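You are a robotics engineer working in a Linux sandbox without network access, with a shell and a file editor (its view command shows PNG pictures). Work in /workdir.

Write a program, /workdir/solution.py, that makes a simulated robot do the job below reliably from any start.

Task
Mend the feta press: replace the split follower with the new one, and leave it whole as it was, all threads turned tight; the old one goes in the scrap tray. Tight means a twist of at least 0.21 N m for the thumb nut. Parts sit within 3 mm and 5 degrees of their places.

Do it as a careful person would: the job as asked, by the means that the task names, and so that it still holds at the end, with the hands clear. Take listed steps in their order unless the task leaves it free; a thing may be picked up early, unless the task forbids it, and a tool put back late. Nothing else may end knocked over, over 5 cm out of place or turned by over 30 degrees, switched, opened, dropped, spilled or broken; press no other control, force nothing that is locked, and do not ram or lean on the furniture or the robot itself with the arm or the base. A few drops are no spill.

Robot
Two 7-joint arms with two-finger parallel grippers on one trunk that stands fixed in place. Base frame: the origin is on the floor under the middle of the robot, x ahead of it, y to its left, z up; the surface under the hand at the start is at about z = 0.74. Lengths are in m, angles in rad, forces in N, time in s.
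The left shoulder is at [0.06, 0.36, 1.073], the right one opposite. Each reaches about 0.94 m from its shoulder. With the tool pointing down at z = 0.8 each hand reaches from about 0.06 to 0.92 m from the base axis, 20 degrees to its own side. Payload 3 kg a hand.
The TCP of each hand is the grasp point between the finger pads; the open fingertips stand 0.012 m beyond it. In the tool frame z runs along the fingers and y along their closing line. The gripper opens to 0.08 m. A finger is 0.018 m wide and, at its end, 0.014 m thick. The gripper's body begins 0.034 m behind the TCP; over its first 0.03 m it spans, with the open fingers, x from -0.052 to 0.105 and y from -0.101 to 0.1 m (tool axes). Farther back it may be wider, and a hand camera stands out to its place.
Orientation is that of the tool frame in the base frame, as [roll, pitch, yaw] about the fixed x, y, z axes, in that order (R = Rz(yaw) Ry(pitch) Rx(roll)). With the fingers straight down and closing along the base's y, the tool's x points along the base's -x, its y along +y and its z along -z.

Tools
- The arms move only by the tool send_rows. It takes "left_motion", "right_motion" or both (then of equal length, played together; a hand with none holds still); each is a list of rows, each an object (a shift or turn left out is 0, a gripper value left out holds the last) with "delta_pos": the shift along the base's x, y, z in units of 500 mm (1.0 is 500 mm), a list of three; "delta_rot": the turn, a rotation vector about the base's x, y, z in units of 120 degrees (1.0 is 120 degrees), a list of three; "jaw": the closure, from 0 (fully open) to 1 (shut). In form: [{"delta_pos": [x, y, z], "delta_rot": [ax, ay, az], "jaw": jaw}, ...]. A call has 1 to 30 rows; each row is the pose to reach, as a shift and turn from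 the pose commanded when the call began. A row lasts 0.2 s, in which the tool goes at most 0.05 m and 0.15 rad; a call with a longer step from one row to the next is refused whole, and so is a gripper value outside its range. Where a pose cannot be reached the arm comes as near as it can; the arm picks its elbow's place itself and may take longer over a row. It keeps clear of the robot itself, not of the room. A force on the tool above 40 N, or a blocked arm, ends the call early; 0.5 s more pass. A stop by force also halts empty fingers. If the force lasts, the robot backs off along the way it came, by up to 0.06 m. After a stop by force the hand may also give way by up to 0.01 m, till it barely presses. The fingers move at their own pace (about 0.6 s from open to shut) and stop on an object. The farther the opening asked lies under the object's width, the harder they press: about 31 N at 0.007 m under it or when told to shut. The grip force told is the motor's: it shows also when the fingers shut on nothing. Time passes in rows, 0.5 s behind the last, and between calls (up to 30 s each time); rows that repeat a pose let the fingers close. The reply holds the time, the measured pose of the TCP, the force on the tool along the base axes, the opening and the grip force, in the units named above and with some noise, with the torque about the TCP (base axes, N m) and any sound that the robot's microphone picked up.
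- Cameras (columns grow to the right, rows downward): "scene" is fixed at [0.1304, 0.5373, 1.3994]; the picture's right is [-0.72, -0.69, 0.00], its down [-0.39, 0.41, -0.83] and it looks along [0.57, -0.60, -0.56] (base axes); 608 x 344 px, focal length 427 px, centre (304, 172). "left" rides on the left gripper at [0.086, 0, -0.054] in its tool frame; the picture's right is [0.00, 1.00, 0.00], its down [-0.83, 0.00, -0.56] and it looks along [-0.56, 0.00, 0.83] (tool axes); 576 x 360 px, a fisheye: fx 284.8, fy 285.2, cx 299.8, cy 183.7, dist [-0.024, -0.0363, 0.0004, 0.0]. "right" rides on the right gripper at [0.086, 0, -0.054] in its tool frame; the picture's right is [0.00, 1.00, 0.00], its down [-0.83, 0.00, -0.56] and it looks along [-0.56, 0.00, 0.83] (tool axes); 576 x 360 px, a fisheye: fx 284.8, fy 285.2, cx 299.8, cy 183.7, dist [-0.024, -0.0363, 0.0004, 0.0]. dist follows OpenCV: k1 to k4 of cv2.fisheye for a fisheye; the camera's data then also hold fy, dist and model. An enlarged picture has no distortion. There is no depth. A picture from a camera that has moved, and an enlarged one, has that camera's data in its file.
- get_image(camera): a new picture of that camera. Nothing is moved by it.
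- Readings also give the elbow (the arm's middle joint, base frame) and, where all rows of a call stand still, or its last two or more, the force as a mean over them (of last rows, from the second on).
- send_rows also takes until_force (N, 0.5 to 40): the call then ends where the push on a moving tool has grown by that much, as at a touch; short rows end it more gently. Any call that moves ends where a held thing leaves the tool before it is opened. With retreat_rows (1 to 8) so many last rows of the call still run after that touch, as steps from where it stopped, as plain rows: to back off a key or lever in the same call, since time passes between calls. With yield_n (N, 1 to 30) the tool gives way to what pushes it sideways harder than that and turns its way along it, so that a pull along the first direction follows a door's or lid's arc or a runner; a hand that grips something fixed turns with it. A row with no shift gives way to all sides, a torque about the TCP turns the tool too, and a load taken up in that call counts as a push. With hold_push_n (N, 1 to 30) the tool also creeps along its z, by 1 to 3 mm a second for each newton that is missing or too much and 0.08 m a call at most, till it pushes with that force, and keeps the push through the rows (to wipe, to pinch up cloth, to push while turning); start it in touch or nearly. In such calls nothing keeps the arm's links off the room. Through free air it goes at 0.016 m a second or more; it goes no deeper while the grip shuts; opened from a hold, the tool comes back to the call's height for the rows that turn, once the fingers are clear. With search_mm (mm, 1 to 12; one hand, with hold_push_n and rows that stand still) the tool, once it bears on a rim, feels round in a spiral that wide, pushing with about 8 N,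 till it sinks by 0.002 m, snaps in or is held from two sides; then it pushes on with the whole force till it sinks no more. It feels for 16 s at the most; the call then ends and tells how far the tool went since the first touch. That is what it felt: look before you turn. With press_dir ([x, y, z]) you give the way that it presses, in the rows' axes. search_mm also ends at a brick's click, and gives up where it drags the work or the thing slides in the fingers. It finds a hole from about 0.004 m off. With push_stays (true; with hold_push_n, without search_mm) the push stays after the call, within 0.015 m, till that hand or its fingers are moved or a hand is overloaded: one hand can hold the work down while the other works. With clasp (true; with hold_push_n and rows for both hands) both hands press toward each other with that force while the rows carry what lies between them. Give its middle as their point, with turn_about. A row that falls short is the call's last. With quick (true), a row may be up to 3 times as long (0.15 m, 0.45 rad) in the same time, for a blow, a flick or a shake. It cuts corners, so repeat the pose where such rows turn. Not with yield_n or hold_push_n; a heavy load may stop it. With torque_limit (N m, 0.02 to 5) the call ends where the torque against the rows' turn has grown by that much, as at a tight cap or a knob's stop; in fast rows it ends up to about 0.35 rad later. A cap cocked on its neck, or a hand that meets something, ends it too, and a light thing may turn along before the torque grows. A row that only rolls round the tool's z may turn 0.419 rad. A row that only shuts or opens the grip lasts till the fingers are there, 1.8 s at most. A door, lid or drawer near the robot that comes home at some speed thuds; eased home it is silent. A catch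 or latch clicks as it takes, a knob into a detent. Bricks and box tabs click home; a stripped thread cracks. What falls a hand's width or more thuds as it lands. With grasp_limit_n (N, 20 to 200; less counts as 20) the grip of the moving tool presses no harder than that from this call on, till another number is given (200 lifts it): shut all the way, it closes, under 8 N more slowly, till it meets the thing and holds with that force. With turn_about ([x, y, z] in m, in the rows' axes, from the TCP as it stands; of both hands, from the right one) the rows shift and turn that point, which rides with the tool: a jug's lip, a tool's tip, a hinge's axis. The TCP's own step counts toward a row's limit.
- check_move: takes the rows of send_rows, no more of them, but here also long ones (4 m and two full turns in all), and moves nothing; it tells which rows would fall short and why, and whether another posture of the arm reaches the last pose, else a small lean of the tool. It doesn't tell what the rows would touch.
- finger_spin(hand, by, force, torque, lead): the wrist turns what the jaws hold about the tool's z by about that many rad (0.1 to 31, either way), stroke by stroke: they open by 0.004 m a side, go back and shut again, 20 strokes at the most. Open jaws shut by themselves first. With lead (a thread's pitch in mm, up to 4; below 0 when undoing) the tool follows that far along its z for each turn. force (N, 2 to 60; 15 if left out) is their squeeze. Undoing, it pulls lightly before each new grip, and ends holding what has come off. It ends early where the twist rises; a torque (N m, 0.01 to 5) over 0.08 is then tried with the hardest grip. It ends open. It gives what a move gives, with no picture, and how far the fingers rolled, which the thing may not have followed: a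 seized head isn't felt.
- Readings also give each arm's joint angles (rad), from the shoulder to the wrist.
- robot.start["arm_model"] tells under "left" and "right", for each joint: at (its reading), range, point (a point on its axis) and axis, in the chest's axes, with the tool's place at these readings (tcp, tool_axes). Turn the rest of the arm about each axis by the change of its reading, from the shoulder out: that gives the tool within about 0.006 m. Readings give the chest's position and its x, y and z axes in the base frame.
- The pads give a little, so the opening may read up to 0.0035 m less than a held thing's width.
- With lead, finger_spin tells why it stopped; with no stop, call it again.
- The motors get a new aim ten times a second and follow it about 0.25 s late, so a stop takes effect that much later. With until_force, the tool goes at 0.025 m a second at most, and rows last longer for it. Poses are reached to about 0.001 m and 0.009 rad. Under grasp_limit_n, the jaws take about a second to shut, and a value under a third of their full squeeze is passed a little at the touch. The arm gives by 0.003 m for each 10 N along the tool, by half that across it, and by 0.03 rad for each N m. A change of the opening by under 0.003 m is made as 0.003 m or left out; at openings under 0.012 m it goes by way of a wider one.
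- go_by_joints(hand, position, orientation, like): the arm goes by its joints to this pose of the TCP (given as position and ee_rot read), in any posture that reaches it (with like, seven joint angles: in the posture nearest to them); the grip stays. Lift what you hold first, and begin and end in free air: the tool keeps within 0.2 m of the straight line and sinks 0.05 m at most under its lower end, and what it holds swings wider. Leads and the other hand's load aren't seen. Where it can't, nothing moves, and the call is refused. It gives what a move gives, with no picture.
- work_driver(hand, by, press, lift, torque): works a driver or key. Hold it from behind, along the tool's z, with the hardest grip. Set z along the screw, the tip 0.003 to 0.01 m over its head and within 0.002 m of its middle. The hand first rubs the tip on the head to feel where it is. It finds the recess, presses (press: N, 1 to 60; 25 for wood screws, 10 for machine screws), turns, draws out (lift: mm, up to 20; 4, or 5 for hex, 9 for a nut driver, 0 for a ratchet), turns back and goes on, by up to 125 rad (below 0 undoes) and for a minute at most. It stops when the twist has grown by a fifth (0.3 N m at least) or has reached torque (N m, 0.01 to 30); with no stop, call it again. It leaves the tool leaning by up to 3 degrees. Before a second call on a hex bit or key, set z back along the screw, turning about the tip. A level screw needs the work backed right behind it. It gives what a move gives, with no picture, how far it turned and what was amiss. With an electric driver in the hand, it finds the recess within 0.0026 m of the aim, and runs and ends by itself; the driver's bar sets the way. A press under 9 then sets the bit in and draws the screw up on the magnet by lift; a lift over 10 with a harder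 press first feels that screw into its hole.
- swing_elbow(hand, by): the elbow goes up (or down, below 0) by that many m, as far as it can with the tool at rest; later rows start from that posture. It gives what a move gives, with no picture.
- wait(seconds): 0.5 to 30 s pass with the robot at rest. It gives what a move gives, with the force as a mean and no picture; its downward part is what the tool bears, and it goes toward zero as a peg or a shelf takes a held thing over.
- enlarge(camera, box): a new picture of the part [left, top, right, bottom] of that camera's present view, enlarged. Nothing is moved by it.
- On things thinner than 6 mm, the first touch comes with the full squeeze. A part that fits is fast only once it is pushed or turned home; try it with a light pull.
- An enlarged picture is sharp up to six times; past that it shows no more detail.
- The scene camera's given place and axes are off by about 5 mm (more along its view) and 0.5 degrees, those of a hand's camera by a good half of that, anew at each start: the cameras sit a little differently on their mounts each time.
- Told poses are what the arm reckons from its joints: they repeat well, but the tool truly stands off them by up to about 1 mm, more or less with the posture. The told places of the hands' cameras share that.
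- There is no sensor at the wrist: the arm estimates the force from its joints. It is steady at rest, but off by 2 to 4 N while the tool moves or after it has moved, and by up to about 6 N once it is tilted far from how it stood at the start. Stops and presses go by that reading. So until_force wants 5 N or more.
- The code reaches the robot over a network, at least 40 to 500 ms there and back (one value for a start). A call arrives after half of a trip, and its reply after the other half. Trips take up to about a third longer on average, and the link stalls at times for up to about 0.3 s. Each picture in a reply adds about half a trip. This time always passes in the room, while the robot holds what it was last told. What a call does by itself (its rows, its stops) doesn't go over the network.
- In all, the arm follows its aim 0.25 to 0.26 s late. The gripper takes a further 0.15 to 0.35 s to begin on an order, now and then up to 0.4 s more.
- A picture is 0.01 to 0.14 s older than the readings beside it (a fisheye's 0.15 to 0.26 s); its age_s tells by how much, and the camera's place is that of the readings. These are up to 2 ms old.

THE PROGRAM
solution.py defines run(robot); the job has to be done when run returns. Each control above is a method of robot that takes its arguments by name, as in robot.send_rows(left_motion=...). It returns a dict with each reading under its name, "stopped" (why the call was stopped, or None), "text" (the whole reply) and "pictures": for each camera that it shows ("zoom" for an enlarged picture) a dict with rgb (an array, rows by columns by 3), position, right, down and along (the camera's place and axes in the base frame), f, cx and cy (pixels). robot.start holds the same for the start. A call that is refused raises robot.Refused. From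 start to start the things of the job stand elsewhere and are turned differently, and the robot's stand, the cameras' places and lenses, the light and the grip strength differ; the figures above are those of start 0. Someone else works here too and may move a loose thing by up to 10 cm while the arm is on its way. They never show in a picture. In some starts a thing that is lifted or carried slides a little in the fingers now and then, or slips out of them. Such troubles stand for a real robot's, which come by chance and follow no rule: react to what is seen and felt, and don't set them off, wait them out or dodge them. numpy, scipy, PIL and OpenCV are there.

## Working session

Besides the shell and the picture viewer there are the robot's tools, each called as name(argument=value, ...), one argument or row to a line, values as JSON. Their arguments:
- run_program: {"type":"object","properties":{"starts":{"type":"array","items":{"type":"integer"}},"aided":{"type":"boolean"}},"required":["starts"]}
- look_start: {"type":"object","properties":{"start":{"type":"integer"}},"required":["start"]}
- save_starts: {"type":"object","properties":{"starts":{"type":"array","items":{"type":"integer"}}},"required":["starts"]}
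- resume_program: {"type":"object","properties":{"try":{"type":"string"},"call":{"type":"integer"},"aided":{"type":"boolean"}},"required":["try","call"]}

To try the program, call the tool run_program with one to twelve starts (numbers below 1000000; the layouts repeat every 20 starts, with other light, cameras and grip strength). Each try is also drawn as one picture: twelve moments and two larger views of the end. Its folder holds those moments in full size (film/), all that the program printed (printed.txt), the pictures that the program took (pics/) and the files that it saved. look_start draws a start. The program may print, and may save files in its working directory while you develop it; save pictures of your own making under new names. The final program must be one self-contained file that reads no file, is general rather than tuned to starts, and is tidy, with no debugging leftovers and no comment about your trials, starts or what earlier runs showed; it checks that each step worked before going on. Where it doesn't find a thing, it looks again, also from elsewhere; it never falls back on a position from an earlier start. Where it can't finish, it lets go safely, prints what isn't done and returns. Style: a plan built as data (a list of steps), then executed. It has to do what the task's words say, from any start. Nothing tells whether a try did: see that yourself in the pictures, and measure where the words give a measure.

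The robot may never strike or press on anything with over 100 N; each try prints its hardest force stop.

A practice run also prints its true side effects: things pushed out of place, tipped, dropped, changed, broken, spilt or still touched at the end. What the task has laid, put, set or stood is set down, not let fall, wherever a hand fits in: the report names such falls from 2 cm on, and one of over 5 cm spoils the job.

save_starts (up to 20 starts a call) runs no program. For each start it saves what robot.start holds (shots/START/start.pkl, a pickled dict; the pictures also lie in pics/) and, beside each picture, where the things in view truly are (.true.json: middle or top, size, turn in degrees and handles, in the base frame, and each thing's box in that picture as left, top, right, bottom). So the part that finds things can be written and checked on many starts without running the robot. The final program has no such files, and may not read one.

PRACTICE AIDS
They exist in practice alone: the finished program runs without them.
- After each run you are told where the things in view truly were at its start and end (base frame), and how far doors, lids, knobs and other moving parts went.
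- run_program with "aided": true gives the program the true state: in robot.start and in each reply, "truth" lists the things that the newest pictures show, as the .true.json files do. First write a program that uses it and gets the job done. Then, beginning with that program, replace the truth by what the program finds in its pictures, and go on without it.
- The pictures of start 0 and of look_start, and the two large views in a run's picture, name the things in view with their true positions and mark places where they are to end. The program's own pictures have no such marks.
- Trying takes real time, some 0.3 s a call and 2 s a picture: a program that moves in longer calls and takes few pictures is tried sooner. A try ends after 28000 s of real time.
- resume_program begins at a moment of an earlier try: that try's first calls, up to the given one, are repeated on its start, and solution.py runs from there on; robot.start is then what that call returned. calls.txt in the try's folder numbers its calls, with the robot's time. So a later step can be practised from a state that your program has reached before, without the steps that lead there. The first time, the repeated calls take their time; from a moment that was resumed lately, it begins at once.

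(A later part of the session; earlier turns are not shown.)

```bash
cd /workdir; sed -n 1,420p clean.py
```

```text
"""Mend the feta press: swap its split follower for the new one and put it together again.

Parts are found by fitting the outlines of simple solid models to the edges in the hand
cameras' pictures. The job is the list PLAN at the end of this file; every step checks its result.
Lengths are in m, except in the part models, which are written in mm.
"""
from dataclasses import dataclass, field, replace

import cv2
import numpy as np
from scipy.spatial.transform import Rotation

cv2.setNumThreads(1)

MM = 0.001
UP = np.array([0.0, 0.0, 1.0])


class Trouble(Exception):
    """A step did not work out; it may be tried again."""


def turn(yaw):
    return Rotation.from_rotvec(yaw * UP).as_matrix()


def rotvec(matrix):
    return Rotation.from_matrix(matrix).as_rotvec()


def spin(vector):
    return Rotation.from_rotvec(vector).as_matrix()


def wrap(angle, period=2 * np.pi):
    return (angle + period / 2) % period - period / 2


def gap(a, b):
    """Level distance between two points."""
    return float(np.hypot(a[0] - b[0], a[1] - b[1]))


def at_height(point, z):
    return np.array([point[0], point[1], z])


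def grid(*ticks):
    return np.stack(np.meshgrid(*ticks), -1).reshape(-1, len(ticks))


@dataclass
class Pose:
    p: np.ndarray
    R: np.ndarray = field(default_factory=lambda: np.eye(3))

    def __call__(self, points):
        return np.asarray(points) @ self.R.T + self.p

    def __mul__(self, other):
        return Pose(self(other.p), self.R @ other.R)

    def inverse(self):
        return Pose(-self.R.T @ self.p, self.R.T)

    def shifted(self, by):
        return Pose(self.p + by, self.R)

    @property
    def yaw(self):
        return float(np.arctan2(self.R[1, 0], self.R[0, 0]))

    @property
    def tilt(self):
        return float(np.arccos(np.clip(self.R[2, 2], -1, 1)))


# ---------------------------------------------------------------- models of the things

@dataclass
class Solid:
    """An upright cylinder (half is its radius) or box (half is a pair), in m; hollow if it has a wall."""
    centre: np.ndarray
    half: object
    z0: float
    z1: float
    drawn: bool = True
    wall: float = 0.0

    def blocks(self, points, eye, slack):
        """Which of the points this solid hides from the eye."""
        start = points - [*self.centre, 0.0]
        ray = eye - points
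        ray = np.where(np.abs(ray) < 1e-9, 1e-9, ray)
        spans = [np.array([self.z0 + slack - start[:, 2], self.z1 - slack - start[:, 2]]) / ray[:, 2]]
        if np.isscalar(self.half):
            a = (ray[:, :2] ** 2).sum(1)
            b = (ray[:, :2] * start[:, :2]).sum(1)
            c = (start[:, :2] ** 2).sum(1) - (self.half - slack) ** 2
            root = np.sqrt(np.maximum(b * b - a * c, 0))
            spans.append(np.array([-b - root, -b + root]) / a)
        else:
            for k in (0, 1):
                half = self.half[k] - slack
                spans.append(np.array([-half - start[:, k], half - start[:, k]]) / ray[:, k])
        enter = np.max([s.min(0) for s in spans], 0)
        leave = np.min([s.max(0) for s in spans], 0)
        hidden = np.minimum(leave, 1) > np.maximum(enter, 0)
        if self.wall:
            at_rim = points + ray * spans[0][1][:, None]
            hidden &= np.maximum(self.outside(points), self.outside(at_rim)) > -self.wall
        return hidden

    def outside(self, points):
        """Level distances of the points from the solid's footprint, below 0 inside it."""
        offset = np.abs(points[:, :2] - self.centre)
        return np.hypot(*offset.T) - self.half if np.isscalar(self.half) else (offset - self.half).max(1)

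    def clearance(self, points):
        """How far the points pass beside the solid when they come down from above."""
        outside = self.outside(points[points[:, 2] < self.z1 + MM])
        return (np.maximum(outside, -outside - self.wall) if self.wall else outside).min(initial=1.0)

    def edges(self, eye, step):
        """Points and tangents along the edges and, for a cylinder, its two flanks as the eye sees them."""
        x, y = self.centre
        if np.isscalar(self.half):
            lines = [circle(x, y, z, self.half, step) for z in (self.z0, self.z1)]
            bearing = np.arctan2(eye[1] - y, eye[0] - x)
            spread = np.arccos(min(1.0, self.half / max(gap(eye, self.centre), 1e-9)))
            feet = [(x + self.half * np.cos(a), y + self.half * np.sin(a))
                    for a in (bearing - spread, bearing + spread)]
        else:
            feet = [(x + i * self.half[0], y + j * self.half[1]) for i, j in ((1, 1), (1, -1), (-1, -1), (-1, 1))]
            lines = [segment((*feet[k - 1], z), (*feet[k], z), step) for k in range(4) for z in (self.z0, self.z1)]
        return lines + [segment((*foot, self.z0), (*foot, self.z1), step) for foot in feet]


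def circle(x, y, z, radius, step):
    angles = np.linspace(0, 2 * np.pi, max(16, int(2 * np.pi * radius / step)), endpoint=False)
    cos, sin, zero = np.cos(angles), np.sin(angles), 0 * angles
    return np.c_[x + radius * cos, y + radius * sin, z + zero], np.c_[-sin, cos, zero]


def segment(a, b, step):
    a, b = np.array(a), np.array(b)
    length = np.linalg.norm(b - a)
    count = max(1, int(length / step))
    share = (np.arange(count)[:, None] + 0.5) / count
    return a + share * (b - a), np.tile((b - a) / length, (count, 1))


def cylinder(radius, z0, z1, y=0.0, drawn=True, wall=0.0):
    return Solid(np.array([0.0, y]) * MM, radius * MM, z0 * MM, z1 * MM, drawn, wall * MM)


def box(length, width, z0, z1, y=0.0, wall=0.0):
    return Solid(np.array([0.0, y]) * MM, (length / 2 * MM, width / 2 * MM), z0 * MM, z1 * MM, True, wall * MM)


@dataclass
class Shape:
    """Solids, and rings (x, y, z, radius in mm) drawn on their faces; step is the outline's grain."""
    solids: list
    rings: list = field(default_factory=list)
    step: float = 1.5 * MM

    def outline(self, pose, eye, screens=(), coarse=1.0):
        """The edge points that the eye sees, with their tangents; screens are (shape, pose) in the way."""
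        own_eye, step = pose.inverse()(eye), self.step * coarse
        lines = [line for solid in self.solids if solid.drawn for line in solid.edges(own_eye, step)]
        lines += [circle(*(np.array(ring) * MM), step / 2) for ring in self.rings]
        points, tangents = (np.vstack(column) for column in zip(*lines))
        seen = ~self.hides(points, own_eye, 0.15 * MM)
        points, tangents = pose(points[seen]), tangents[seen] @ pose.R.T
        for shape, place in screens:
            seen = ~shape.hides(place.inverse()(points), place.inverse()(eye), 0.15 * MM)
            points, tangents = points[seen], tangents[seen]
        return points, tangents

    def hides(self, points, eye, slack):
        return np.any([solid.blocks(points, eye, slack) for solid in self.solids], 0)

    def depth(self, rotation):
        """How far the shape reaches below its origin when it is turned so."""
        return max(0.0, -self.outline(Pose(np.zeros(3), rotation), -UP, coarse=2.5)[0][:, 2].min())

    def solids_at(self, offset):
        return [replace(solid, centre=solid.centre + offset[:2], z0=solid.z0 + offset[2], z1=solid.z1 + offset[2])
                for solid in self.solids]


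@dataclass(eq=False)
class Kind:
    """A sort of thing.

    period: the turn after which it looks the same, 0 if it is round. grip: the TCP's height over its foot.
    tips: the angles from upright at which it may come to rest after a fall.
    """
    shape: Shape
    height: float
    period: float = 0.0
    width: float = 0.0
    grip: float = 0.0
    tips: tuple = ()

    @property
    def grain(self):
        """The step of a search for it in a wide picture."""
        return 1.4 * self.shape.step

    def resting(self, point, rotation):
        """Its pose when it rests, turned so, with its middle over this point of the ground."""
        return Pose(point - at_height(rotation[:, 2] * self.height / 2, -self.shape.depth(rotation)), rotation)

    def attitudes(self):
        """The ways in which it may lie other than upright."""
        return [turn(yaw) @ spin([0, tip, 0]) for tip in self.tips
                for yaw in np.linspace(0, 2 * np.pi, 1 if tip == np.pi else 16, endpoint=False)]


STUD_SPAN = 75
NUT = Kind(Shape([cylinder(15.9, 6.3, 15), cylinder(9, 0, 6.3), cylinder(14.6, 15, 15.9, drawn=False)],
                 [(0, 0, 16, 4.33), (0, 0, 16, 14.9), (0, 0, 0, 4.33)]),
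           16 * MM, width=31 * MM, grip=14 * MM, tips=(np.pi / 2, np.pi))
SPACER = Kind(Shape([cylinder(11, 0.6, 19.6)], [(0, 0, 20, 4.6), (0, 0, 0, 4.6)]),
              20 * MM, width=22 * MM, grip=16 * MM, tips=(np.pi / 2,))
BAR = Kind(Shape([box(31.6, 196, 0, 16)], [(0, STUD_SPAN, 16, 5), (0, -STUD_SPAN, 16, 5)], 3 * MM),
           16 * MM, np.pi, width=32 * MM, grip=17 * MM)
FOLLOWER = Kind(Shape([cylinder(43.5, 1.5, 28.6), cylinder(14.8, 28.6, 88.8)], step=3 * MM),
                90 * MM, width=30 * MM, grip=78 * MM, tips=(np.pi / 2,))
HOOP = Kind(Shape([cylinder(47.9, 8, 60, wall=3.3)], [(0, 0, 60, 44.6)], 3 * MM), 60 * MM)
STUD = Kind(Shape([cylinder(4, -10, -1.5), cylinder(2.9, -1.5, -0.1, drawn=False)], [(0, 0, 0, 2.95)], 0.8 * MM), 0.0)
BASE = Kind(Shape([box(130, 200, 0, 20), cylinder(3.8, 26, 157, y=STUD_SPAN), cylinder(3.8, 26, 157, y=-STUD_SPAN)],
                  step=4 * MM), 158 * MM, np.pi)
TRAY = Kind(Shape([box(138, 138, 0, 24.5, wall=5)], step=4 * MM), 25 * MM, np.pi / 2)
BOARD = Kind(Shape([box(260, 700, 0, 9), box(244, 684, 8.5, 9.1)], step=7 * MM), 9 * MM, np.pi)

# ---------------------------------------------------------------- seeing

@dataclass
class Fit:
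    """support: the share of the outline that lies on edges. all_round: the same, in its worst direction."""
    pose: Pose
    support: float = 0.0
    all_round: float = 0.0

    def score(self):
        return self.support + self.all_round


def all_round(scores, normals):
    """The mean score of those outline points that face the way in which the scores are worst."""
    angles = np.arange(8) * np.pi / 8
    facing = (normals @ [np.cos(angles), np.sin(angles)]) ** 8
    return (scores @ facing / (facing.sum(0) + 0.02 * len(normals))).min(-1)


class View:
    """A picture with its camera; mount is the camera's shift and turn from where it is said to be."""

    def __init__(self, picture, mount=np.zeros(6)):
        self.picture = picture
        said = Pose(np.array(picture["position"]), np.array([picture[k] for k in ("right", "down", "along")]).T)
        self.camera = said * Pose(mount[:3], spin(mount[3:]))
        self.eye = self.camera.p
        self.slopes = {}

    def project(self, points):
        lens = self.picture
        x, y, z = np.moveaxis((points - self.eye) @ self.camera.R, -1, 0)
        if lens.get("model") == "fisheye":
            off_axis = np.maximum(np.hypot(x, y), 1e-9)
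            angle = np.minimum(np.arctan2(off_axis, z), 1.4)
            scale = angle * (1 + np.polyval([*lens["dist"][::-1], 0], angle * angle)) / off_axis
        else:
            scale = 1 / np.maximum(z, 1e-3)
        return np.stack([lens["cx"] + lens["f"] * x * scale, lens["cy"] + lens.get("fy", lens["f"]) * y * scale], -1)

    def pixel_size(self, point):
        own = self.camera.inverse()(point)
        return (np.linalg.norm(own) if self.picture.get("model") == "fisheye" else own[2]) / self.picture["f"]

    def inside(self, pixels, margin=3):
        height, width = self.picture["rgb"].shape[:2]
        return np.all((pixels > margin) & (pixels < [width - 1 - margin, height - 1 - margin]), -1)

    def edge_field(self, blur):
        """Per pixel: the colour gradient's structure tensor as (trace, xx - yy, 2 xy)."""
        blur = round(float(blur), 1)
        if blur not in self.slopes:
            lab = cv2.cvtColor(self.picture["rgb"].astype(np.float32) / 255, cv2.COLOR_RGB2Lab)
            lab = cv2.GaussianBlur(lab * np.float32([1.0, 1.5, 1.5]), (0, 0), blur)
            gx, gy = (cv2.Sobel(lab, cv2.CV_32F, i, 1 - i, scale=np.hypot(blur, 1.2) / 8) for i in (1, 0))
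            xx, yy, xy = (gx * gx).sum(2), (gy * gy).sum(2), (gx * gy).sum(2)
            self.slopes[blur] = np.dstack([xx + yy, xx - yy, 2 * xy])
        return self.slopes[blur]

    def sample(self, blur, pixels, normals):
        """Squared edge strength at the pixels: in all, and its excess along the normals over that across."""
        pixels = pixels.astype(np.float32)
        values = cv2.remap(self.edge_field(blur), pixels[..., 0], pixels[..., 1], cv2.INTER_LINEAR)
        nx, ny = normals[..., 0], normals[..., 1]
        return values[..., 0], values[..., 1] * (nx * nx - ny * ny) + values[..., 2] * 2 * nx * ny

    def trace(self, points, tangents):
        pixels = self.project(points)
        along = self.project(points + 0.1 * MM * tangents) - pixels
        along /= np.maximum(np.linalg.norm(along, axis=-1, keepdims=True), 1e-9)
        return pixels, along[..., ::-1] * [1, -1]

    def search(self, shape, guesses, reach, grain, screens=(), axes=np.eye(3)[:2], keep=3):
        """The best matches of the outline on a grid that reaches so far round each guess, along two axes."""
        reach = np.broadcast_to(reach, 2)
        cells = np.ceil(reach / 0.03).astype(int)
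        halves = reach / cells
        shifts = grid(*(np.linspace(-half, half, 2 * int(np.ceil(half / grain)) + 1) for half in halves)) @ axes
        middles = grid(*((2 * np.arange(n) + 1 - n) * half for n, half in zip(cells, halves))) @ axes
        blur = max(1.0, round(0.6 * grain / self.pixel_size(guesses[0].p)))
        found = []
        for guess in guesses:
            whole = len(shape.outline(guess, self.eye, coarse=2.5)[0])
            for middle in middles:
                pose = guess.shifted(middle)
                points, tangents = shape.outline(pose, self.eye, screens, coarse=2.5)
                pixels, normals = self.trace(points, tangents)
                if self.inside(pixels).sum() < 0.25 * whole:
                    continue
                energy, excess = self.sample(blur, self.project(points + shifts[:, None]), normals)
                scores = excess / (energy + 4.0)
                match = (scores.mean(1) + all_round(scores, normals)) * min(1.0, len(points) / (0.7 * whole))
                found.append((match.max(), pose.shifted(shifts[match.argmax()])))
        return [pose for _, pose in sorted(found, key=lambda item: -item[0])[:keep]]

    def refine(self, shape, pose, freedom, slack, screens=(), axes=np.eye(3)):
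        """Draw the outline onto the nearest edges. freedom: how far shifts and turns along axes may go."""
        freedom = np.array(freedom, float)
        free = freedom > 0
        blur = 1.0 if self.picture.get("model") == "fisheye" else 1.5
        first = max(2.5, slack / self.pixel_size(pose.p))
        moved = np.zeros(free.sum())
        for reach in [*np.geomspace(first, 2.5, 5), 2.5]:
            points, tangents = shape.outline(pose, self.eye, screens)
            pixels, normals = self.trace(points, tangents)
            seen = self.inside(pixels)
            if seen.sum() < max(12, 0.4 * len(seen)):
                return Fit(pose)
            points, pixels, normals = points[seen], pixels[seen], normals[seen]
            offsets = np.linspace(-reach - 1, reach + 1, 8 * int(reach) + 9)
            energy, excess = self.sample(blur, pixels[:, None] + offsets[:, None] * normals[:, None], normals[:, None])
            strength = np.sqrt(np.maximum(excess, 0))
            peaks = np.zeros(strength.shape)
            peaks[:, 1:-1] = (strength[:, 1:-1] >= strength[:, :-2]) & (strength[:, 1:-1] > strength[:, 2:])
            clear = peaks * np.maximum(excess, 0) / (energy + 2.0)
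            best = (clear * strength ** 0.3 * np.exp(-0.5 * (offsets / reach) ** 2)).argmax(1)
            miss, trust = offsets[best], clear[np.arange(len(best)), best]
            moves = [np.tile(a, (len(points), 1)) for a in axes] + [np.cross(a, points - pose.p) for a in axes]
            slope = np.stack([((self.project(points + 1e-4 * m) - pixels) * normals).sum(1) / 1e-4
                              for m, used in zip(moves, free) if used], 1)
            stiff, step = 1 / freedom[free] ** 2, np.zeros(free.sum())
            for _ in range(5):
                weight = 0.1 * trust / (1 + ((miss - slope @ step) / (0.45 * reach)) ** 2) ** 2
                step = np.linalg.solve(slope.T @ (weight[:, None] * slope) + np.diag(stiff),
                                       slope.T @ (weight * miss) - stiff * moved)
            moved += step
            change = np.zeros(6)
            change[free] = step
            pose = Pose(pose.p + change[:3] @ axes, spin(change[3:] @ axes) @ pose.R)
        on_edge = trust * (np.abs(miss - slope @ step) < 2.5)
        in_sight = len(points) / len(shape.outline(pose, self.eye)[0])
        return Fit(pose, on_edge.mean(), all_round(on_edge, normals) * min(1.0, in_sight / 0.7))


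# ---------------------------------------------------------------- moving

FULL_OPENING = 0.08
FINGERTIP = 0.012
REACH = 0.765


def down(yaw=0.0, lean=0.0):
    """The tool pointing down. At yaw 0 its camera is on the robot's side; a lean raises the camera."""
    return turn(yaw) @ np.diag([-1.0, 1.0, -1.0]) @ spin([0, lean, 0])


def heading(tool):
    return wrap(tool.yaw + np.pi)


def hand_shape(opening):
    """Fingers and palm in the tool's frame, as they stand in the camera's way."""
    half = opening / 2 / MM
    return Shape([box(20, 16, -10, 12.5, y=side * (half + 7.5)) for side in (1, -1)]
                 + [box(24, 30, -40, -10, y=side * (half + 16)) for side in (1, -1)]
                 + [box(66, 202, -64, -34)])


def hand_points(opening):
    """Points on the fingers, the palm and the wrist, in the tool's frame."""
    half = opening / 2 / MM
    finger = np.vstack([grid([-9, 0, 9], half + np.array([0, 7, 14]), [12]),
                        grid([-11, 0, 11], half + np.array([8, 18, 28]), [-12])])
    return MM * np.vstack([finger, finger * [1, -1, 1],
                           grid(np.linspace(-33, 33, 9), np.linspace(-101, 101, 26), [-34, -64]),
                           grid(np.linspace(-52, 105, 21), np.linspace(-30, 30, 8), [-34, -64]),
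                           grid(np.linspace(-55, 55, 8), np.linspace(-55, 55, 8), [-110, -160])])


class Arm:
    """One arm with its camera. aim is the pose last commanded; grip is the held thing's pose in the tool."""

    def __init__(self, robot, hand):
        self.robot, self.hand, self.reply = robot, hand, robot.start
        self.side = 1 if hand == "left" else -1
        model = robot.start["arm_model"][hand]
        self.shoulder = np.array(model["point"][0])
        self.wrist_middle = np.mean(model["range"][6])
        self.aim = self.tool
        self.lens = robot.start["pictures"][hand]
        self.camera = self.tool.inverse() * View(self.lens).camera
```

```bash
cd /workdir; sed -n 420,765p clean.py
```

```text
        self.camera = self.tool.inverse() * View(self.lens).camera
        self.mount = np.zeros(6)
        self.held = self.grip = None

    def read(self, name):
        return np.array(self.reply[f"{self.hand}_{name}"])

    @property
    def tool(self):
        return Pose(self.read("position"), Rotation.from_euler("xyz", self.read("ee_rot")).as_matrix())

    @property
    def opening(self):
        return float(self.read("grip_width"))

    @property
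    def yaw(self):
        return heading(self.aim)

    @property
    def middle_yaw(self):
        """The yaw at which the wrist joint stands in the middle of its range."""
        return self.yaw + self.side * (self.wrist_middle - self.read("joint angles")[6])

    def within_reach(self, point):
        """The point, drawn toward the shoulder if it lies too far out."""
        out = at_height(point - self.shoulder, 0)
        return point - out * max(0.0, 1 - REACH / np.linalg.norm(out))

    def send(self, steps, opening=None, **options):
        """One call: first the fingers, then the (shift, turn) steps from the aim. Returns why it fell short."""
        rows = [] if opening is None else [{"jaw": float(np.clip(1 - opening / FULL_OPENING, 0, 1))}]
        rows += [{"delta_pos": (shift / 0.5).tolist(), "delta_rot": (swing / np.radians(120)).tolist()}
                 for shift, swing in steps]
        self.reply = self.robot.send_rows(**{f"{self.hand}_motion": rows}, **options)
        if steps:
            self.aim = Pose(self.aim.p + steps[-1][0], spin(steps[-1][1]) @ self.aim.R)
        stopped = self.reply["stopped"]
        if not stopped and np.linalg.norm(self.tool.p - self.aim.p) > 8 * MM:
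            stopped = "the hand fell short of its aim"
        if stopped:
            self.aim = self.tool
        self.feel_load()
        return stopped

    def feel_load(self):
        """Note it if the held thing is gone."""
        if self.held and self.opening < 8 * MM:
            thing, self.held = self.held, None
            thing.pose, thing.astray = self.tool * self.grip, True
            raise Trouble(f"the {thing.name} has slipped from the {self.hand} hand")

    def go(self, target, opening=None, step=0.04, **options):
        """Move straight to the target, turning the way that the wrist joint allows."""
        start = self.aim
        change = target.R @ start.R.T
        twist = np.arctan2(change[1, 0] - change[0, 1], change[0, 0] + change[1, 1])
        spare = self.middle_yaw - self.yaw
        twist = spare + wrap(twist - spare)
        shift, swing = target.p - start.p, rotvec(change @ turn(-twist))
        count = int(np.ceil(max(1, np.linalg.norm(shift) / step, (abs(twist) + np.linalg.norm(swing)) / 0.14)))
        path = [Pose(start.p + share * shift, spin(share * swing) @ turn(share * twist) @ start.R)
                for share in np.arange(1, count + 1) / count]
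        for first in range(0, count, 22):
            steps = [(pose.p - self.aim.p, rotvec(pose.R @ self.aim.R.T)) for pose in path[first:first + 22]]
            steps += steps[-1:] * (first + 22 >= count)
            stopped = self.send(steps, None if first else opening, **options)
            if stopped:
                return stopped
        if np.linalg.norm(self.tool.p - self.aim.p) > 2 * MM:
            self.aim = self.tool
        return None

    def move(self, target, opening=None, **options):
        """As go, where nothing ought to be met."""
        stopped = self.go(target, opening, **options)
        if stopped:
            raise Trouble(f"the {self.hand} hand was stopped: {stopped}")

    def rise(self, by, **options):
        self.move(self.aim.shifted(by * UP), **options)

    def settle(self, target, tolerance=0.4 * MM):
        """Move to the target and trim away what the joints' readings show to be left."""
        for _ in range(3):
            self.move(target)
            miss, skew = self.tool.p - target.p, rotvec(self.tool.R @ target.R.T)
            if np.hypot(*miss[:2]) < tolerance and np.linalg.norm(skew) < 0.012:
                return
            self.aim = Pose(target.p + 0.7 * miss, spin(0.7 * skew) @ target.R)
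        self.aim = target

    def roll(self, by, rise=0.0, opening=None, rate=0.4, **options):
        """Turn about the tool's own axis, anticlockwise as seen from above."""
        count = int(np.ceil(abs(by) / rate)) or 1
        axis = -self.aim.R[:, 2]
        return self.send([(share * rise * axis, share * by * axis) for share in np.arange(1, count + 1) / count],
                         opening, **options)

    def fingers(self, opening, **options):
        self.send([], opening, **options)

    def pause(self):
        self.reply = self.robot.wait(seconds=0.5)
        self.feel_load()

    def steady(self, name):
        """The upright part of the force or the torque, with the arm at rest."""
        readings = []
        for _ in range(3):
            self.pause()
            readings.append(self.read(name)[2])
        return float(np.mean(readings))

    def look(self):
        return View(self.robot.get_image(camera=self.hand)["pictures"][self.hand], self.mount)

    def look_closely(self, points, margin):
        """An enlarged view of the points and so much round them, or None if they are out of sight."""
        camera = self.tool * self.camera
        axes = dict(zip(("right", "down", "along"), camera.R.T))
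        wide = View({**self.lens, "position": camera.p, **axes}, self.mount)
        pixels, border = wide.project(points), margin / wide.pixel_size(points.mean(0))
        low, high = pixels.min(0) - border, pixels.max(0) + border
        middle, half = (low + high) / 2, max(40, (high - low).max() / 2)
        size = wide.picture["rgb"].shape[1::-1]
        low, high = np.maximum(middle - half, 0), np.minimum(middle + half, size)
        if (high - low).min() < 40:
            return None
        reply = self.robot.enlarge(camera=self.hand, box=[int(edge) for edge in (*low, *high)])
        return View(reply["pictures"]["zoom"], self.mount)

    def calibrate(self, views, points, height):
        """Correct the camera's mount from views of one point of known height, seen at these places."""
        rows, misses = [], []
        for view, point in zip(views, points):
            ray = (point - view.eye) / np.linalg.norm(point - view.eye)
            weight = (np.eye(3) - np.outer(ray, ray)) / (0.25 * MM) + np.outer(ray, ray) / MM
            swing = np.cross(np.eye(3), view.camera.inverse()(point)).T
            rows.append(weight @ np.c_[view.camera.R, view.camera.R @ swing, -np.eye(3)])
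            misses.append(-weight @ point)
        prior = np.diag([1 / 0.003] * 3 + [1 / 0.005] * 3 + [0, 0, 1 / 0.0003])
        matrix = np.vstack([*rows, prior])
        wanted = np.concatenate([*misses, prior @ np.r_[-self.mount, 0, 0, height]])
        solution = np.linalg.lstsq(matrix, wanted, rcond=None)[0]
        if np.abs(matrix @ solution - wanted).max() > 8:
            raise Trouble(f"the {self.hand} camera's views do not agree")
        self.mount = self.mount + solution[:6]
        return solution[6:]


# ---------------------------------------------------------------- what is known of the things

TABLE = 0.74
SIDES = {"left": 1, "right": -1}
PLATE = 20 * MM
THREAD_LENGTH = 7 * MM
TOPPLED = 0.3
GOOD_FIT = 0.5
ROUND_FIT = 0.28
FLAT = [0.02, 0.02, 0, 0, 0, 0.2]
FREE = [0.01, 0.01, 0.004, 0.04, 0.04, 0.1]
FALLEN = [0.02, 0.02, 0.001, 0.04, 0.04, 0.3]
IN_HAND = [0.006, 0.002, 0.006, 0.01, 0.1, 0.02]


@dataclass(eq=False)
class Thing:
    """One thing of the job.

    seat: its place on the press's base. berth: how far to the press's left it is set aside.
    astray: it has fallen or toppled, and has not been stood up again.
    summit: for a nut, how high over its seat it was seen before it was screwed down.
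    """
    name: str
    kind: Kind
    seat: np.ndarray = None
    seated: bool = False
    berth: float = 0.0
    pose: Pose = None
    astray: bool = False
    summit: float = 0.0

    @property
    def middle(self):
        return self.pose(self.kind.height / 2 * UP)


class Scene:
    def __init__(self):
        def part(name, kind, y, z, **more):
            return Thing(name, kind, np.array([0.0, y, z]) * MM, **{"seated": True, **more})

        self.board, self.base, self.tray = Thing("board", BOARD), Thing("press", BASE), Thing("scrap tray", TRAY)
        self.hoop = part("hoop", HOOP, 0, 20)
        self.studs = {name: part(f"{name} stud", STUD, side * STUD_SPAN, 158) for name, side in SIDES.items()}
        parts = [part("split follower", FOLLOWER, 0, 20, berth=0.3),
                 part("new follower", FOLLOWER, 0, 20, berth=-0.3, seated=False),
                 part("crossbar", BAR, 0, 110)]
        for name, side in SIDES.items():
            parts += [part(f"{name} spacer", SPACER, side * STUD_SPAN, 126, berth=side * 0.16),
                      part(f"{name} nut", NUT, side * STUD_SPAN, 146, berth=side * 0.24)]
        self.parts = {thing.name: thing for thing in parts}

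    @property
    def assembled(self):
        return [thing for thing in (self.hoop, *self.parts.values()) if thing.seated]

    @property
    def top(self):
        """The height that a hand or its load must clear to pass over the press."""
        return TABLE + BOARD.height + BASE.height + NUT.height

    def seat_of(self, thing):
        return self.base.pose * Pose(thing.seat)

    def landing_of(self, thing):
        """Where the part comes to rest when it is put on the press: a nut stays at the top of its thread."""
        return self.seat_of(thing).shifted(THREAD_LENGTH * (thing.kind is NUT) * UP)

    def sits(self, thing):
        """Does the part stand straight in its place on the press?"""
        miss = thing.pose.p - self.landing_of(thing).p
        return np.hypot(*miss[:2]) < 6 * MM and miss[2] < 2.5 * MM and thing.pose.tilt < 0.08

    def put(self, thing, pose):
        """Note where a thing is; the press and what sits on it go together."""
        if thing.seated and thing.kind in (STUD, NUT) and gap(pose.p, self.seat_of(thing).p) > 3 * MM:
            self.put(self.base, self.base.pose.shifted(at_height(pose.p - self.seat_of(thing).p, 0)))
        if thing is self.base:
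            pose = Pose(pose.p, turn(wrap(pose.yaw, np.pi)))
            for part in (*self.assembled, *self.studs.values()):
                height = pose(part.seat)[2] if part.pose is None else part.pose.p[2]
                part.pose = Pose(at_height(pose(part.seat), height), pose.R)
        thing.pose = pose

    def shape_of(self, thing):
        if thing is not self.base:
            return thing.kind.shape
        solids = [solid for part in self.assembled for solid in part.kind.shape.solids_at(part.seat)]
        return replace(BASE.shape, solids=BASE.shape.solids + solids)

    def others(self, thing):
        """Everything of known place that stands above the board, but for this thing."""
        own = [thing, *(self.assembled if thing is self.base else ())]
        return [other for other in (self.base, self.hoop, self.tray, *self.parts.values())
                if other.pose is not None and other not in own]

    def screens(self, arm, thing):
        if arm.held:
            arm.held.pose = arm.tool * arm.grip
        return [(hand_shape(arm.opening), arm.tool)] + [
            (other.kind.shape, other.pose) for other in self.others(thing) if other is not self.tray]

    def clearance(self, points, thing):
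        return min(solid.clearance(other.pose.inverse()(points))
                   for other in (self.board, *self.others(thing)) for solid in other.kind.shape.solids)

    def floor(self, point, thing):
        """The height on which a loose thing rests at this point."""
        if thing is self.board:
            return TABLE
        for ground, thickness in ((self.base, PLATE), (self.tray, 4 * MM), (self.board, BOARD.height)):
            if ground.pose is not None and ground is not thing and (ground is self.board or thing.seat is not None):
                if ground.kind.shape.solids[0].outside(ground.pose.inverse()(point[None]))[0] < 0:
                    return ground.pose.p[2] + thickness
        return TABLE

    def grounded(self, thing, pose, eye):
        """The pose slid along the line of sight until the thing stands on something."""
        ray = pose(thing.kind.height / 2 * UP) - eye
        lowest = pose.p[2] - thing.kind.shape.depth(pose.R)
        return pose.shifted(ray * (self.floor(pose.p, thing) - lowest) / ray[2])

    def seek(self, arm, thing, centre, reach, yaw=0.0, spread=np.pi):
        """Search a wide picture round the centre, and check the likely places in an enlarged one."""
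        view, kind = arm.look(), thing.kind
        shape, screens = self.shape_of(thing), self.screens(arm, thing)
        size = max(np.max(solid.half) for solid in shape.solids)
        spread = min(spread, kind.period / 2)
        yaws = yaw + np.linspace(-spread, spread, 2 * int(np.ceil(spread * size / (2.5 * kind.grain))) + 1)
        rotations = [turn(angle) for angle in yaws] + kind.attitudes() * thing.astray
        levels = [TABLE + BOARD.height / 2] + [TABLE + BOARD.height + PLATE] * thing.astray
        guesses = [kind.resting(at_height(centre, level), rotation) for level in levels for rotation in rotations]
        fits = [view.refine(shape, self.grounded(thing, pose, view.eye), FLAT, 1.5 * kind.grain, screens)
                for pose in view.search(shape, guesses, reach, kind.grain, screens, keep=6 + 54 * thing.astray)]
        tried = [other.pose.p for other in self.others(thing) if thing.name in self.parts and other.name in self.parts]
        for fit in sorted(fits, key=Fit.score, reverse=True):
            likely = fit.all_round > ROUND_FIT if thing.astray else fit.support > GOOD_FIT
            if likely and all(gap(fit.pose.p, point) > 0.02 for point in tried):
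                tried.append(fit.pose.p)
                if (self.identify if thing.astray else self.gauge)(arm, thing, fit.pose):
                    return True
        return False

    def measure(self, arm, thing, guesses, freedom, reach, axes=np.eye(3), plane=(0, 1)):
        """Fit the thing in an enlarged picture, within reach of the guesses. Returns view and fit, or None."""
        shape, screens = self.shape_of(thing), self.screens(arm, thing)
        view = arm.look_closely(shape.outline(guesses[0], arm.tool(arm.camera.p), coarse=2.5)[0], reach + 2 * MM)
        if view is None:
            return None
        grain = min(0.7 * shape.step, 2 * MM)
        likely = view.search(shape, guesses, reach, grain, screens, axes[list(plane)], keep=2 + len(guesses) // 2)
        fits = [view.refine(shape, pose, freedom, 2 * grain, screens, axes) for pose in likely]
        fit = max(fits, key=Fit.score, default=None)
        return (view, fit) if fit and fit.support > GOOD_FIT else None

    def gauge(self, arm, thing, guess=None, reach=0.012):
        """Measure a standing thing near where it is thought to be, and note its pose."""
        guess = guess or thing.pose
        level = turn(guess.yaw) if guess.tilt < TOPPLED else guess.R
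        guesses = [Pose(guess.p, turn(skew) @ level) for skew in ([0, -0.04, 0.04] if thing.kind.period else [0])]
        loose = thing.name in self.parts and not (thing.seated and thing.kind is FOLLOWER)
        seen = self.measure(arm, thing, guesses, FREE if loose else FLAT, reach)
        if seen:
            self.put(thing, seen[1].pose)
        return seen is not None

    def identify(self, arm, thing, guess):
        """Measure a fallen thing, whichever way up it may lie, and note its pose."""
        middle = guess(thing.kind.height / 2 * UP)
        ground = at_height(middle, self.floor(middle, thing))
        rotations = [turn(guess.yaw), *thing.kind.attitudes()]
        seen = self.measure(arm, thing, [thing.kind.resting(ground, rotation) for rotation in rotations], FALLEN, 0.015)
        if seen is None or seen[1].all_round < ROUND_FIT:
            return False
        self.put(thing, seen[1].pose)
        return True

    def gauge_held(self, arm):
        """Measure how the held thing sits between the fingers."""
        tool = arm.tool
        for leans, reach in (([0], 0.004), ([0, -0.1, 0.1, -0.2, 0.2, -0.35, 0.35], 0.015)):
            guesses = [tool * Pose(np.zeros(3), spin([0, lean, 0])) * arm.grip for lean in leans]
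            seen = self.measure(arm, arm.held, guesses, IN_HAND, reach, tool.R.T, (0, 2))
            if seen:
                arm.held.pose, arm.grip = seen[1].pose, tool.inverse() * seen[1].pose
                return True
        return False


# ---------------------------------------------------------------- the work

PITCH = 1.25 * MM
STROKE = 5 * np.pi / 4
NUT_OPENING = NUT.width + 12 * MM
```

```bash
cd /workdir; sed -n 765,1060p clean.py
```

```text
NUT_OPENING = NUT.width + 12 * MM
TIGHT = 0.21
TOUCH = 6
YAWS = np.arange(-3.6, 1.05, 0.1)
LEANS = (-0.45, -0.2, 0.0, 0.25, 0.5, 0.8)
CALIBRATION_VIEWS = [(2.1, 0.025, 0), (0.7, 0.025, 0), (-0.7, 0.025, 0), (-2.1, 0.025, 0),
                     (-1.0, 0.08, 0.04), (1.0, 0.14, -0.04)]
LOOKOUTS = [(0, 0, 0), (0, 0, -1.6), (0, 0, 0.9), (0, 0, -3.0), (0, 1, 0), (0, -1, 0), (-1, 0, 0), (-1, 1, 0),
            (-1, -1, 0), (1, 0, 0), (1, 1, 0), (1, -1, 0), (0, 2, 0), (0, -2, 0)]
PROBES = [(0, 0), (-1, 0), (1, 0), (0, 1), (0, -1), (0, 0), (-2, 0), (2, 0),
          (1.4, 1.4), (-1.4, -1.4), (1.4, -1.4), (-1.4, 1.4)]


class Job:
    def __init__(self, robot):
        self.scene = Scene()
        self.arms = {hand: Arm(robot, hand) for hand in SIDES}
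        self.arm = self.arms["left"]
        self.blocked_places, self.blocked_grips = [], []

    # -------- getting about

    def cruise(self, arm):
        """The least height of the TCP at which the hand and its load pass over everything."""
        return self.scene.top + 0.02 + max(FINGERTIP, arm.held.kind.grip if arm.held else 0)

    def travel(self, arm, target, opening=None):
        """Go up, across and down to the target."""
        turning = np.linalg.norm(rotvec(target.R @ arm.aim.R.T)) > 0.1
        if turning or gap(arm.aim.p, target.p) > 0.015:
            if arm.aim.p[2] < self.cruise(arm) - MM:
                arm.rise(self.cruise(arm) - arm.aim.p[2])
            if target.p[2] < self.cruise(arm) - MM:
                arm.move(Pose(at_height(target.p, self.cruise(arm)), target.R), opening)
                opening = None
        arm.move(target, opening)

    def rest(self, arm):
        home = Pose(np.array([0.42, arm.side * 0.46, 1.05]), down())
        if gap(arm.aim.p, home.p) > 0.01:
            self.travel(arm, home)

    def use(self, arm):
        """Make room for this arm."""
        for other in self.arms.values():
            if other is not arm:
                self.rest(other)
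        self.arm = arm
        return arm

    def nearest(self, *points):
        return min(self.arms.values(), key=lambda arm: max(gap(arm.shoulder, point) for point in points))

    # -------- choosing how to hold the hand

    @staticmethod
    def wide(thing):
        return thing.kind.width + 0.02

    def room(self, thing, tool):
        """How far the hand, open for this thing, stays from all others on its way down to this pose."""
        return self.scene.clearance(tool(hand_points(self.wide(thing))), thing)

    def merit(self, arm, thing, tool):
        """How well the hand works at this pose: with room round it, its wrist in reach and not wound up."""
        room, yaw = self.room(thing, tool), arm.side * heading(tool)
        strain = max(0.0, gap(tool(-0.2 * UP), arm.shoulder) - REACH) + (1.05 < yaw < 2.6)
        return 50 * min(room, 0.002) + 10 * min(room, 0.005) + min(room, 0.02) - 0.003 * abs(yaw) - 10 * strain

    def grip_pose(self, thing, yaw, lean=0.0):
        """The tool's pose, near this yaw, for holding the thing with the fingertips clear of the ground.

        Long things are taken across; a nut or spacer that lies on its side may also be taken by its ends.
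        """
        lengthwise = thing.pose.R[:, 1 if thing.kind is BAR else 2]
        if np.hypot(*lengthwise[:2]) > TOPPLED:
            period = np.pi / 2 if thing.kind in (NUT, SPACER) else np.pi
            yaw += wrap(np.arctan2(lengthwise[1], lengthwise[0]) - yaw, period)
        point = thing.pose(thing.kind.grip * UP)
        lowest = self.scene.floor(point, thing) + FINGERTIP * np.cos(lean) + (9 * abs(np.sin(lean)) + 1.5) * MM
        return Pose(at_height(point, max(point[2], lowest)), down(yaw, lean))

    def best_grip(self, arm, thing):
        """The yaw and lean to take the thing at: along its axis, as far as there is room for that."""
        def merit(attitude):
            tool = self.grip_pose(thing, *attitude)
            askew = np.arccos(np.clip(-tool.R[:, 2] @ thing.pose.R[:, 2], -1, 1))
            failures = sum(gap(tool.p, failed.p) < 0.02 and np.linalg.norm(rotvec(tool.R @ failed.R.T)) < 0.3
                           for failed in self.blocked_grips)
            return self.merit(arm, thing, tool) - 0.1 * askew - 0.1 * failures

        yaw, lean = max(grid(arm.side * YAWS, [0.0] if thing.seated else LEANS), key=merit)
        return heading(self.grip_pose(thing, yaw)), lean

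    @staticmethod
    def carrying(arm, place, yaw):
        """The tool's pose, near this yaw, that stands the held thing at the place, as upright as the hand can."""
        kind, (x, y, z) = arm.held.kind, arm.grip.R[:, 2]
        rotation = down(yaw)
        if abs(y) < 0.7 and (z > 0 or np.hypot(x, y) > (0.005 if kind is BAR else 0.025)):
            lean = np.clip(np.arctan2(x, -z), LEANS[0], LEANS[-1])
            rotation = rotation @ spin([-y, 0, 0]) @ spin([0, lean, 0])
        if kind is BAR:
            rotation = turn(wrap(place.yaw - Pose(place.p, rotation @ arm.grip.R).yaw, np.pi)) @ rotation
        return Pose(place.p + kind.shape.depth(rotation @ arm.grip.R) * UP - rotation @ arm.grip.p, rotation)

    def best_yaw(self, arm, place):
        """The yaw at which to put the held thing at the place."""
        tools = [self.carrying(arm, place, yaw) for yaw in arm.side * YAWS]
        return heading(max(tools, key=lambda tool: self.merit(arm, arm.held, tool)))

    # -------- finding things

    def find(self, arm, thing):
        """Look for a thing that isn't where it was thought to be, from one place after another."""
        scene = self.scene
        if thing.seated:
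            self.find(arm, scene.base)
            if thing.name not in scene.parts or scene.gauge(arm, thing, reach=0.02):
                return
        behind = -0.03 if arm.held and arm.held.kind is FOLLOWER else 0.06
        last = thing.pose
        for ahead, aside, wound in LOOKOUTS:
            centre, yaw = last.p + 0.16 * np.array([ahead, aside, 0]), arm.side * wound
            lookout = arm.within_reach(at_height(centre - turn(yaw)[:, 0] * behind, self.cruise(arm) + 0.06))
            if lookout[0] > 0.25:
                self.travel(arm, Pose(lookout, down(yaw)), None if arm.held else FULL_OPENING)
                if scene.seek(arm, thing, centre, 0.13, last.yaw):
                    thing.seated = False
                    return
        thing.astray = True
        raise Trouble(f"the {thing.name} was not found")

    def stays(self, arm, thing):
        """Look at the thing: is it still where the hand is making for?"""
        before = thing.pose.p
        if not self.scene.gauge(arm, thing):
            self.find(arm, thing)
            return False
        return gap(before, thing.pose.p) < 4 * MM

    def hover(self, arm, point, offset, yaw):
        """Go to where the point lies at this offset in the tool's frame, as nearly as the arm reaches."""
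        self.travel(arm, Pose(arm.within_reach(point - down(yaw) @ offset), down(yaw)))

    def sight(self, arm, thing, offset, yaw):
        """Measure a thing with its top at this offset from the tool, until it keeps its place."""
        for _ in range(5):
            self.hover(arm, thing.pose(thing.kind.height * UP), offset, yaw)
            if self.stays(arm, thing):
                return thing.pose.p
        raise Trouble(f"the {thing.name} could not be measured")

    # -------- taking and setting down

    def approach(self, arm, thing):
        """Bring the open fingers round the thing, following it if it has been moved."""
        for _ in range(6):
            if gap(arm.shoulder, thing.pose.p) > REACH + 0.02:
                raise Trouble(f"the {thing.name} is out of the {arm.hand} hand's reach")
            attitude = self.best_grip(arm, thing)
            tool = self.grip_pose(thing, *attitude)
            over = tool.shifted((thing.kind.height - thing.kind.grip + 0.04) * UP)
            cramped = thing.astray or self.room(thing, tool) < 3 * MM
            self.travel(arm, Pose(at_height(over.p, self.cruise(arm)), over.R) if cramped else over, self.wide(thing))
            stopped = cramped and arm.go(over, step=0.005, until_force=10)
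            if not stopped and not self.stays(arm, thing):
                continue
            if stopped or arm.go(self.grip_pose(thing, *attitude), step=0.005, until_force=8):
                self.blocked_grips.append(tool)
                arm.rise(0.03)
            elif self.stays(arm, thing):
                arm.settle(self.grip_pose(thing, *attitude), 0.6 * MM)
                return
            else:
                arm.rise(0.04)
        raise Trouble(f"the fingers did not get round the {thing.name}")

    @staticmethod
    def grasp(arm, thing):
        """Shut the fingers on the thing; returns its pose in the tool."""
        arm.fingers(0, grasp_limit_n=200)
        kind, grip = thing.kind, arm.tool.inverse() * thing.pose
        by_its_ends = abs(grip.R[1, 2]) > 0.7
        if abs(arm.opening - (kind.height if by_its_ends else kind.width)) > 4 * MM:
            raise Trouble(f"the fingers missed the {thing.name}")
        return grip.shifted([0, -grip((kind.height / 2 if by_its_ends else kind.grip) * UP)[1], 0])

    def pick(self, arm, thing):
        """Take the thing and lift it clear."""
        fitted = gap(thing.pose.p, self.scene.seat_of(thing).p) < 0.01
        if fitted and thing.kind is NUT:
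            arm.grip = self.unscrew(arm, thing)
        else:
            self.approach(arm, thing)
            arm.grip = self.grasp(arm, thing)
        arm.held, thing.seated, thing.astray = thing, False, False
        if fitted:
            arm.rise(max(0.0, self.entry(thing) + 0.008 - (arm.tool * arm.grip).p[2]), step=0.006)
        arm.rise(0.015, step=0.01)
        self.check_hold(arm)

    def check_hold(self, arm):
        if not self.scene.gauge_held(arm):
            arm.pause()
            raise Trouble(f"the {arm.held.name} is not in the hand as it should be")

    @staticmethod
    def lower(arm, target, step=2 * MM, force=TOUCH, beyond=3 * MM):
        """Lower the held thing until it bears; returns how far above the target that was."""
        arm.go(target.shifted(-beyond * UP), step=step, until_force=force)
        return arm.tool.p[2] - target.p[2]

    def release(self, arm):
        thing, arm.held = arm.held, None
        thing.pose, thing.astray = arm.tool * arm.grip, True
        arm.fingers(self.wide(thing) - 4 * MM)
        arm.rise(thing.kind.height - thing.kind.grip + 0.04, step=0.02)

    def set_down(self, arm, place):
        thing, yaw = arm.held, self.best_yaw(arm, place)
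        self.travel(arm, self.carrying(arm, place, yaw).shifted(0.03 * UP))
        self.scene.gauge_held(arm)
        target = self.carrying(arm, place, yaw)
        arm.go(target.shifted(8 * MM * UP), step=0.005, until_force=8)
        if not any(self.lower(arm, target) < 5 * MM for _ in range(2)):
            self.blocked_places.append(place.p)
            raise Trouble(f"something is in the way under the {thing.name}")
        self.release(arm)
        if thing.pose.tilt > TOPPLED or not self.scene.gauge(arm, thing):
            raise Trouble(f"the {thing.name} is not yet seen to stand upright")
        thing.astray = False

    def berth(self, arm):
        """A free place for the held thing on the table in front of the board."""
        thing, board = arm.held, self.scene.board.pose
        front = BOARD.shape.solids[0].half[0] + 0.04 + np.min(thing.kind.shape.solids[0].half)
        wish = np.clip(board.inverse()(self.scene.base.pose.p)[1] + thing.berth, -0.3, 0.34)
        outline = thing.kind.shape.outline(Pose(np.zeros(3)), -UP)[0]
        for nearer, aside in sorted(grid(np.arange(0, 0.11, 0.02), np.arange(-0.3, 0.31, 0.02)), key=np.linalg.norm):
            place = board * Pose(np.array([-front - nearer, wish + aside, 0.0]))
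            if (gap(place.p, arm.shoulder) < REACH - 0.02 and all(gap(place.p, p) > 0.05 for p in self.blocked_places)
                    and self.scene.clearance(place(outline), thing) > 0.03
                    and self.room(thing, self.carrying(arm, place, self.best_yaw(arm, place))) > 0.012):
                return place
        raise Trouble(f"there is no free place for the {thing.name}")

    def fetch(self, thing, goal):
        """Get the thing squarely into a hand that reaches the goal, by way of the table if need be."""
        for _ in range(3):
            arm = self.nearest(thing.pose.p, goal)
            if max(gap(arm.shoulder, thing.pose.p), gap(arm.shoulder, goal)) > REACH:
                arm, thing.berth = self.nearest(thing.pose.p), 0.0
            self.pick(self.use(arm), thing)
            if gap(arm.shoulder, goal) <= REACH and arm.grip.tilt > np.pi - 0.15:
                return arm
            self.set_down(arm, self.berth(arm))
        raise Trouble(f"the {thing.name} cannot be brought to its place")

    # -------- fitting parts

    def entry(self, thing):
        """The height at which the part's foot meets the hoop or the studs."""
        return self.scene.base.pose.p[2] + (self.scene.hoop.seat[2] + HOOP.height if thing.kind is FOLLOWER
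                                            else BASE.height)

    def measure_seat(self, arm, thing, yaw):
        """Where the held part has to go, from a look at the hoop or the studs beside it."""
        scene, above = self.scene, self.cruise(arm) - self.entry(thing)
        if thing.kind is FOLLOWER:
            return Pose(self.sight(arm, scene.hoop, [0.05, 0, above], yaw))
        if thing.kind is BAR:
            beside = np.sign(down(yaw)[0, 1]) * 0.045
            left, right = [self.sight(arm, stud, [0.03, beside, above], yaw) for stud in scene.studs.values()]
            if abs(gap(left, right) - 2 * STUD_SPAN * MM) > 2.5 * MM:
                raise Trouble("the press was moved between the looks at its studs")
            scene.put(scene.base, Pose(at_height((left + right) / 2, scene.base.pose.p[2]),
                                       turn(np.arctan2(right[0] - left[0], left[1] - right[1]))))
            return scene.seat_of(thing)
        stud = min(scene.studs.values(), key=lambda stud: gap(stud.seat, thing.seat))
        tip = self.sight(arm, stud, [0, 0, thing.kind.grip + 0.022], yaw)
        return Pose(at_height(tip, scene.landing_of(thing).p[2]))

    def insert(self, arm, seat, yaw):
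        """Lower the held part into its seat; where it lands on the rim, try a little to the side."""
        thing = arm.held
        depth = self.entry(thing) - seat.p[2]
        for probe in PROBES:
            self.check_hold(arm)
            target = self.carrying(arm, seat.shifted(turn(yaw) @ [*probe, 0] * 1.2 * MM), yaw)
            over = target.shifted((depth + 3 * MM) * UP)
            if gap(arm.aim.p, over.p) > 5 * MM:
                arm.move(Pose(at_height(over.p, arm.aim.p[2]), over.R))
            arm.settle(over)
            arm.go(target.shifted(max(0, depth - 8 * MM) * UP), step=MM, until_force=TOUCH)
            left = arm.tool.p[2] - target.p[2]
```

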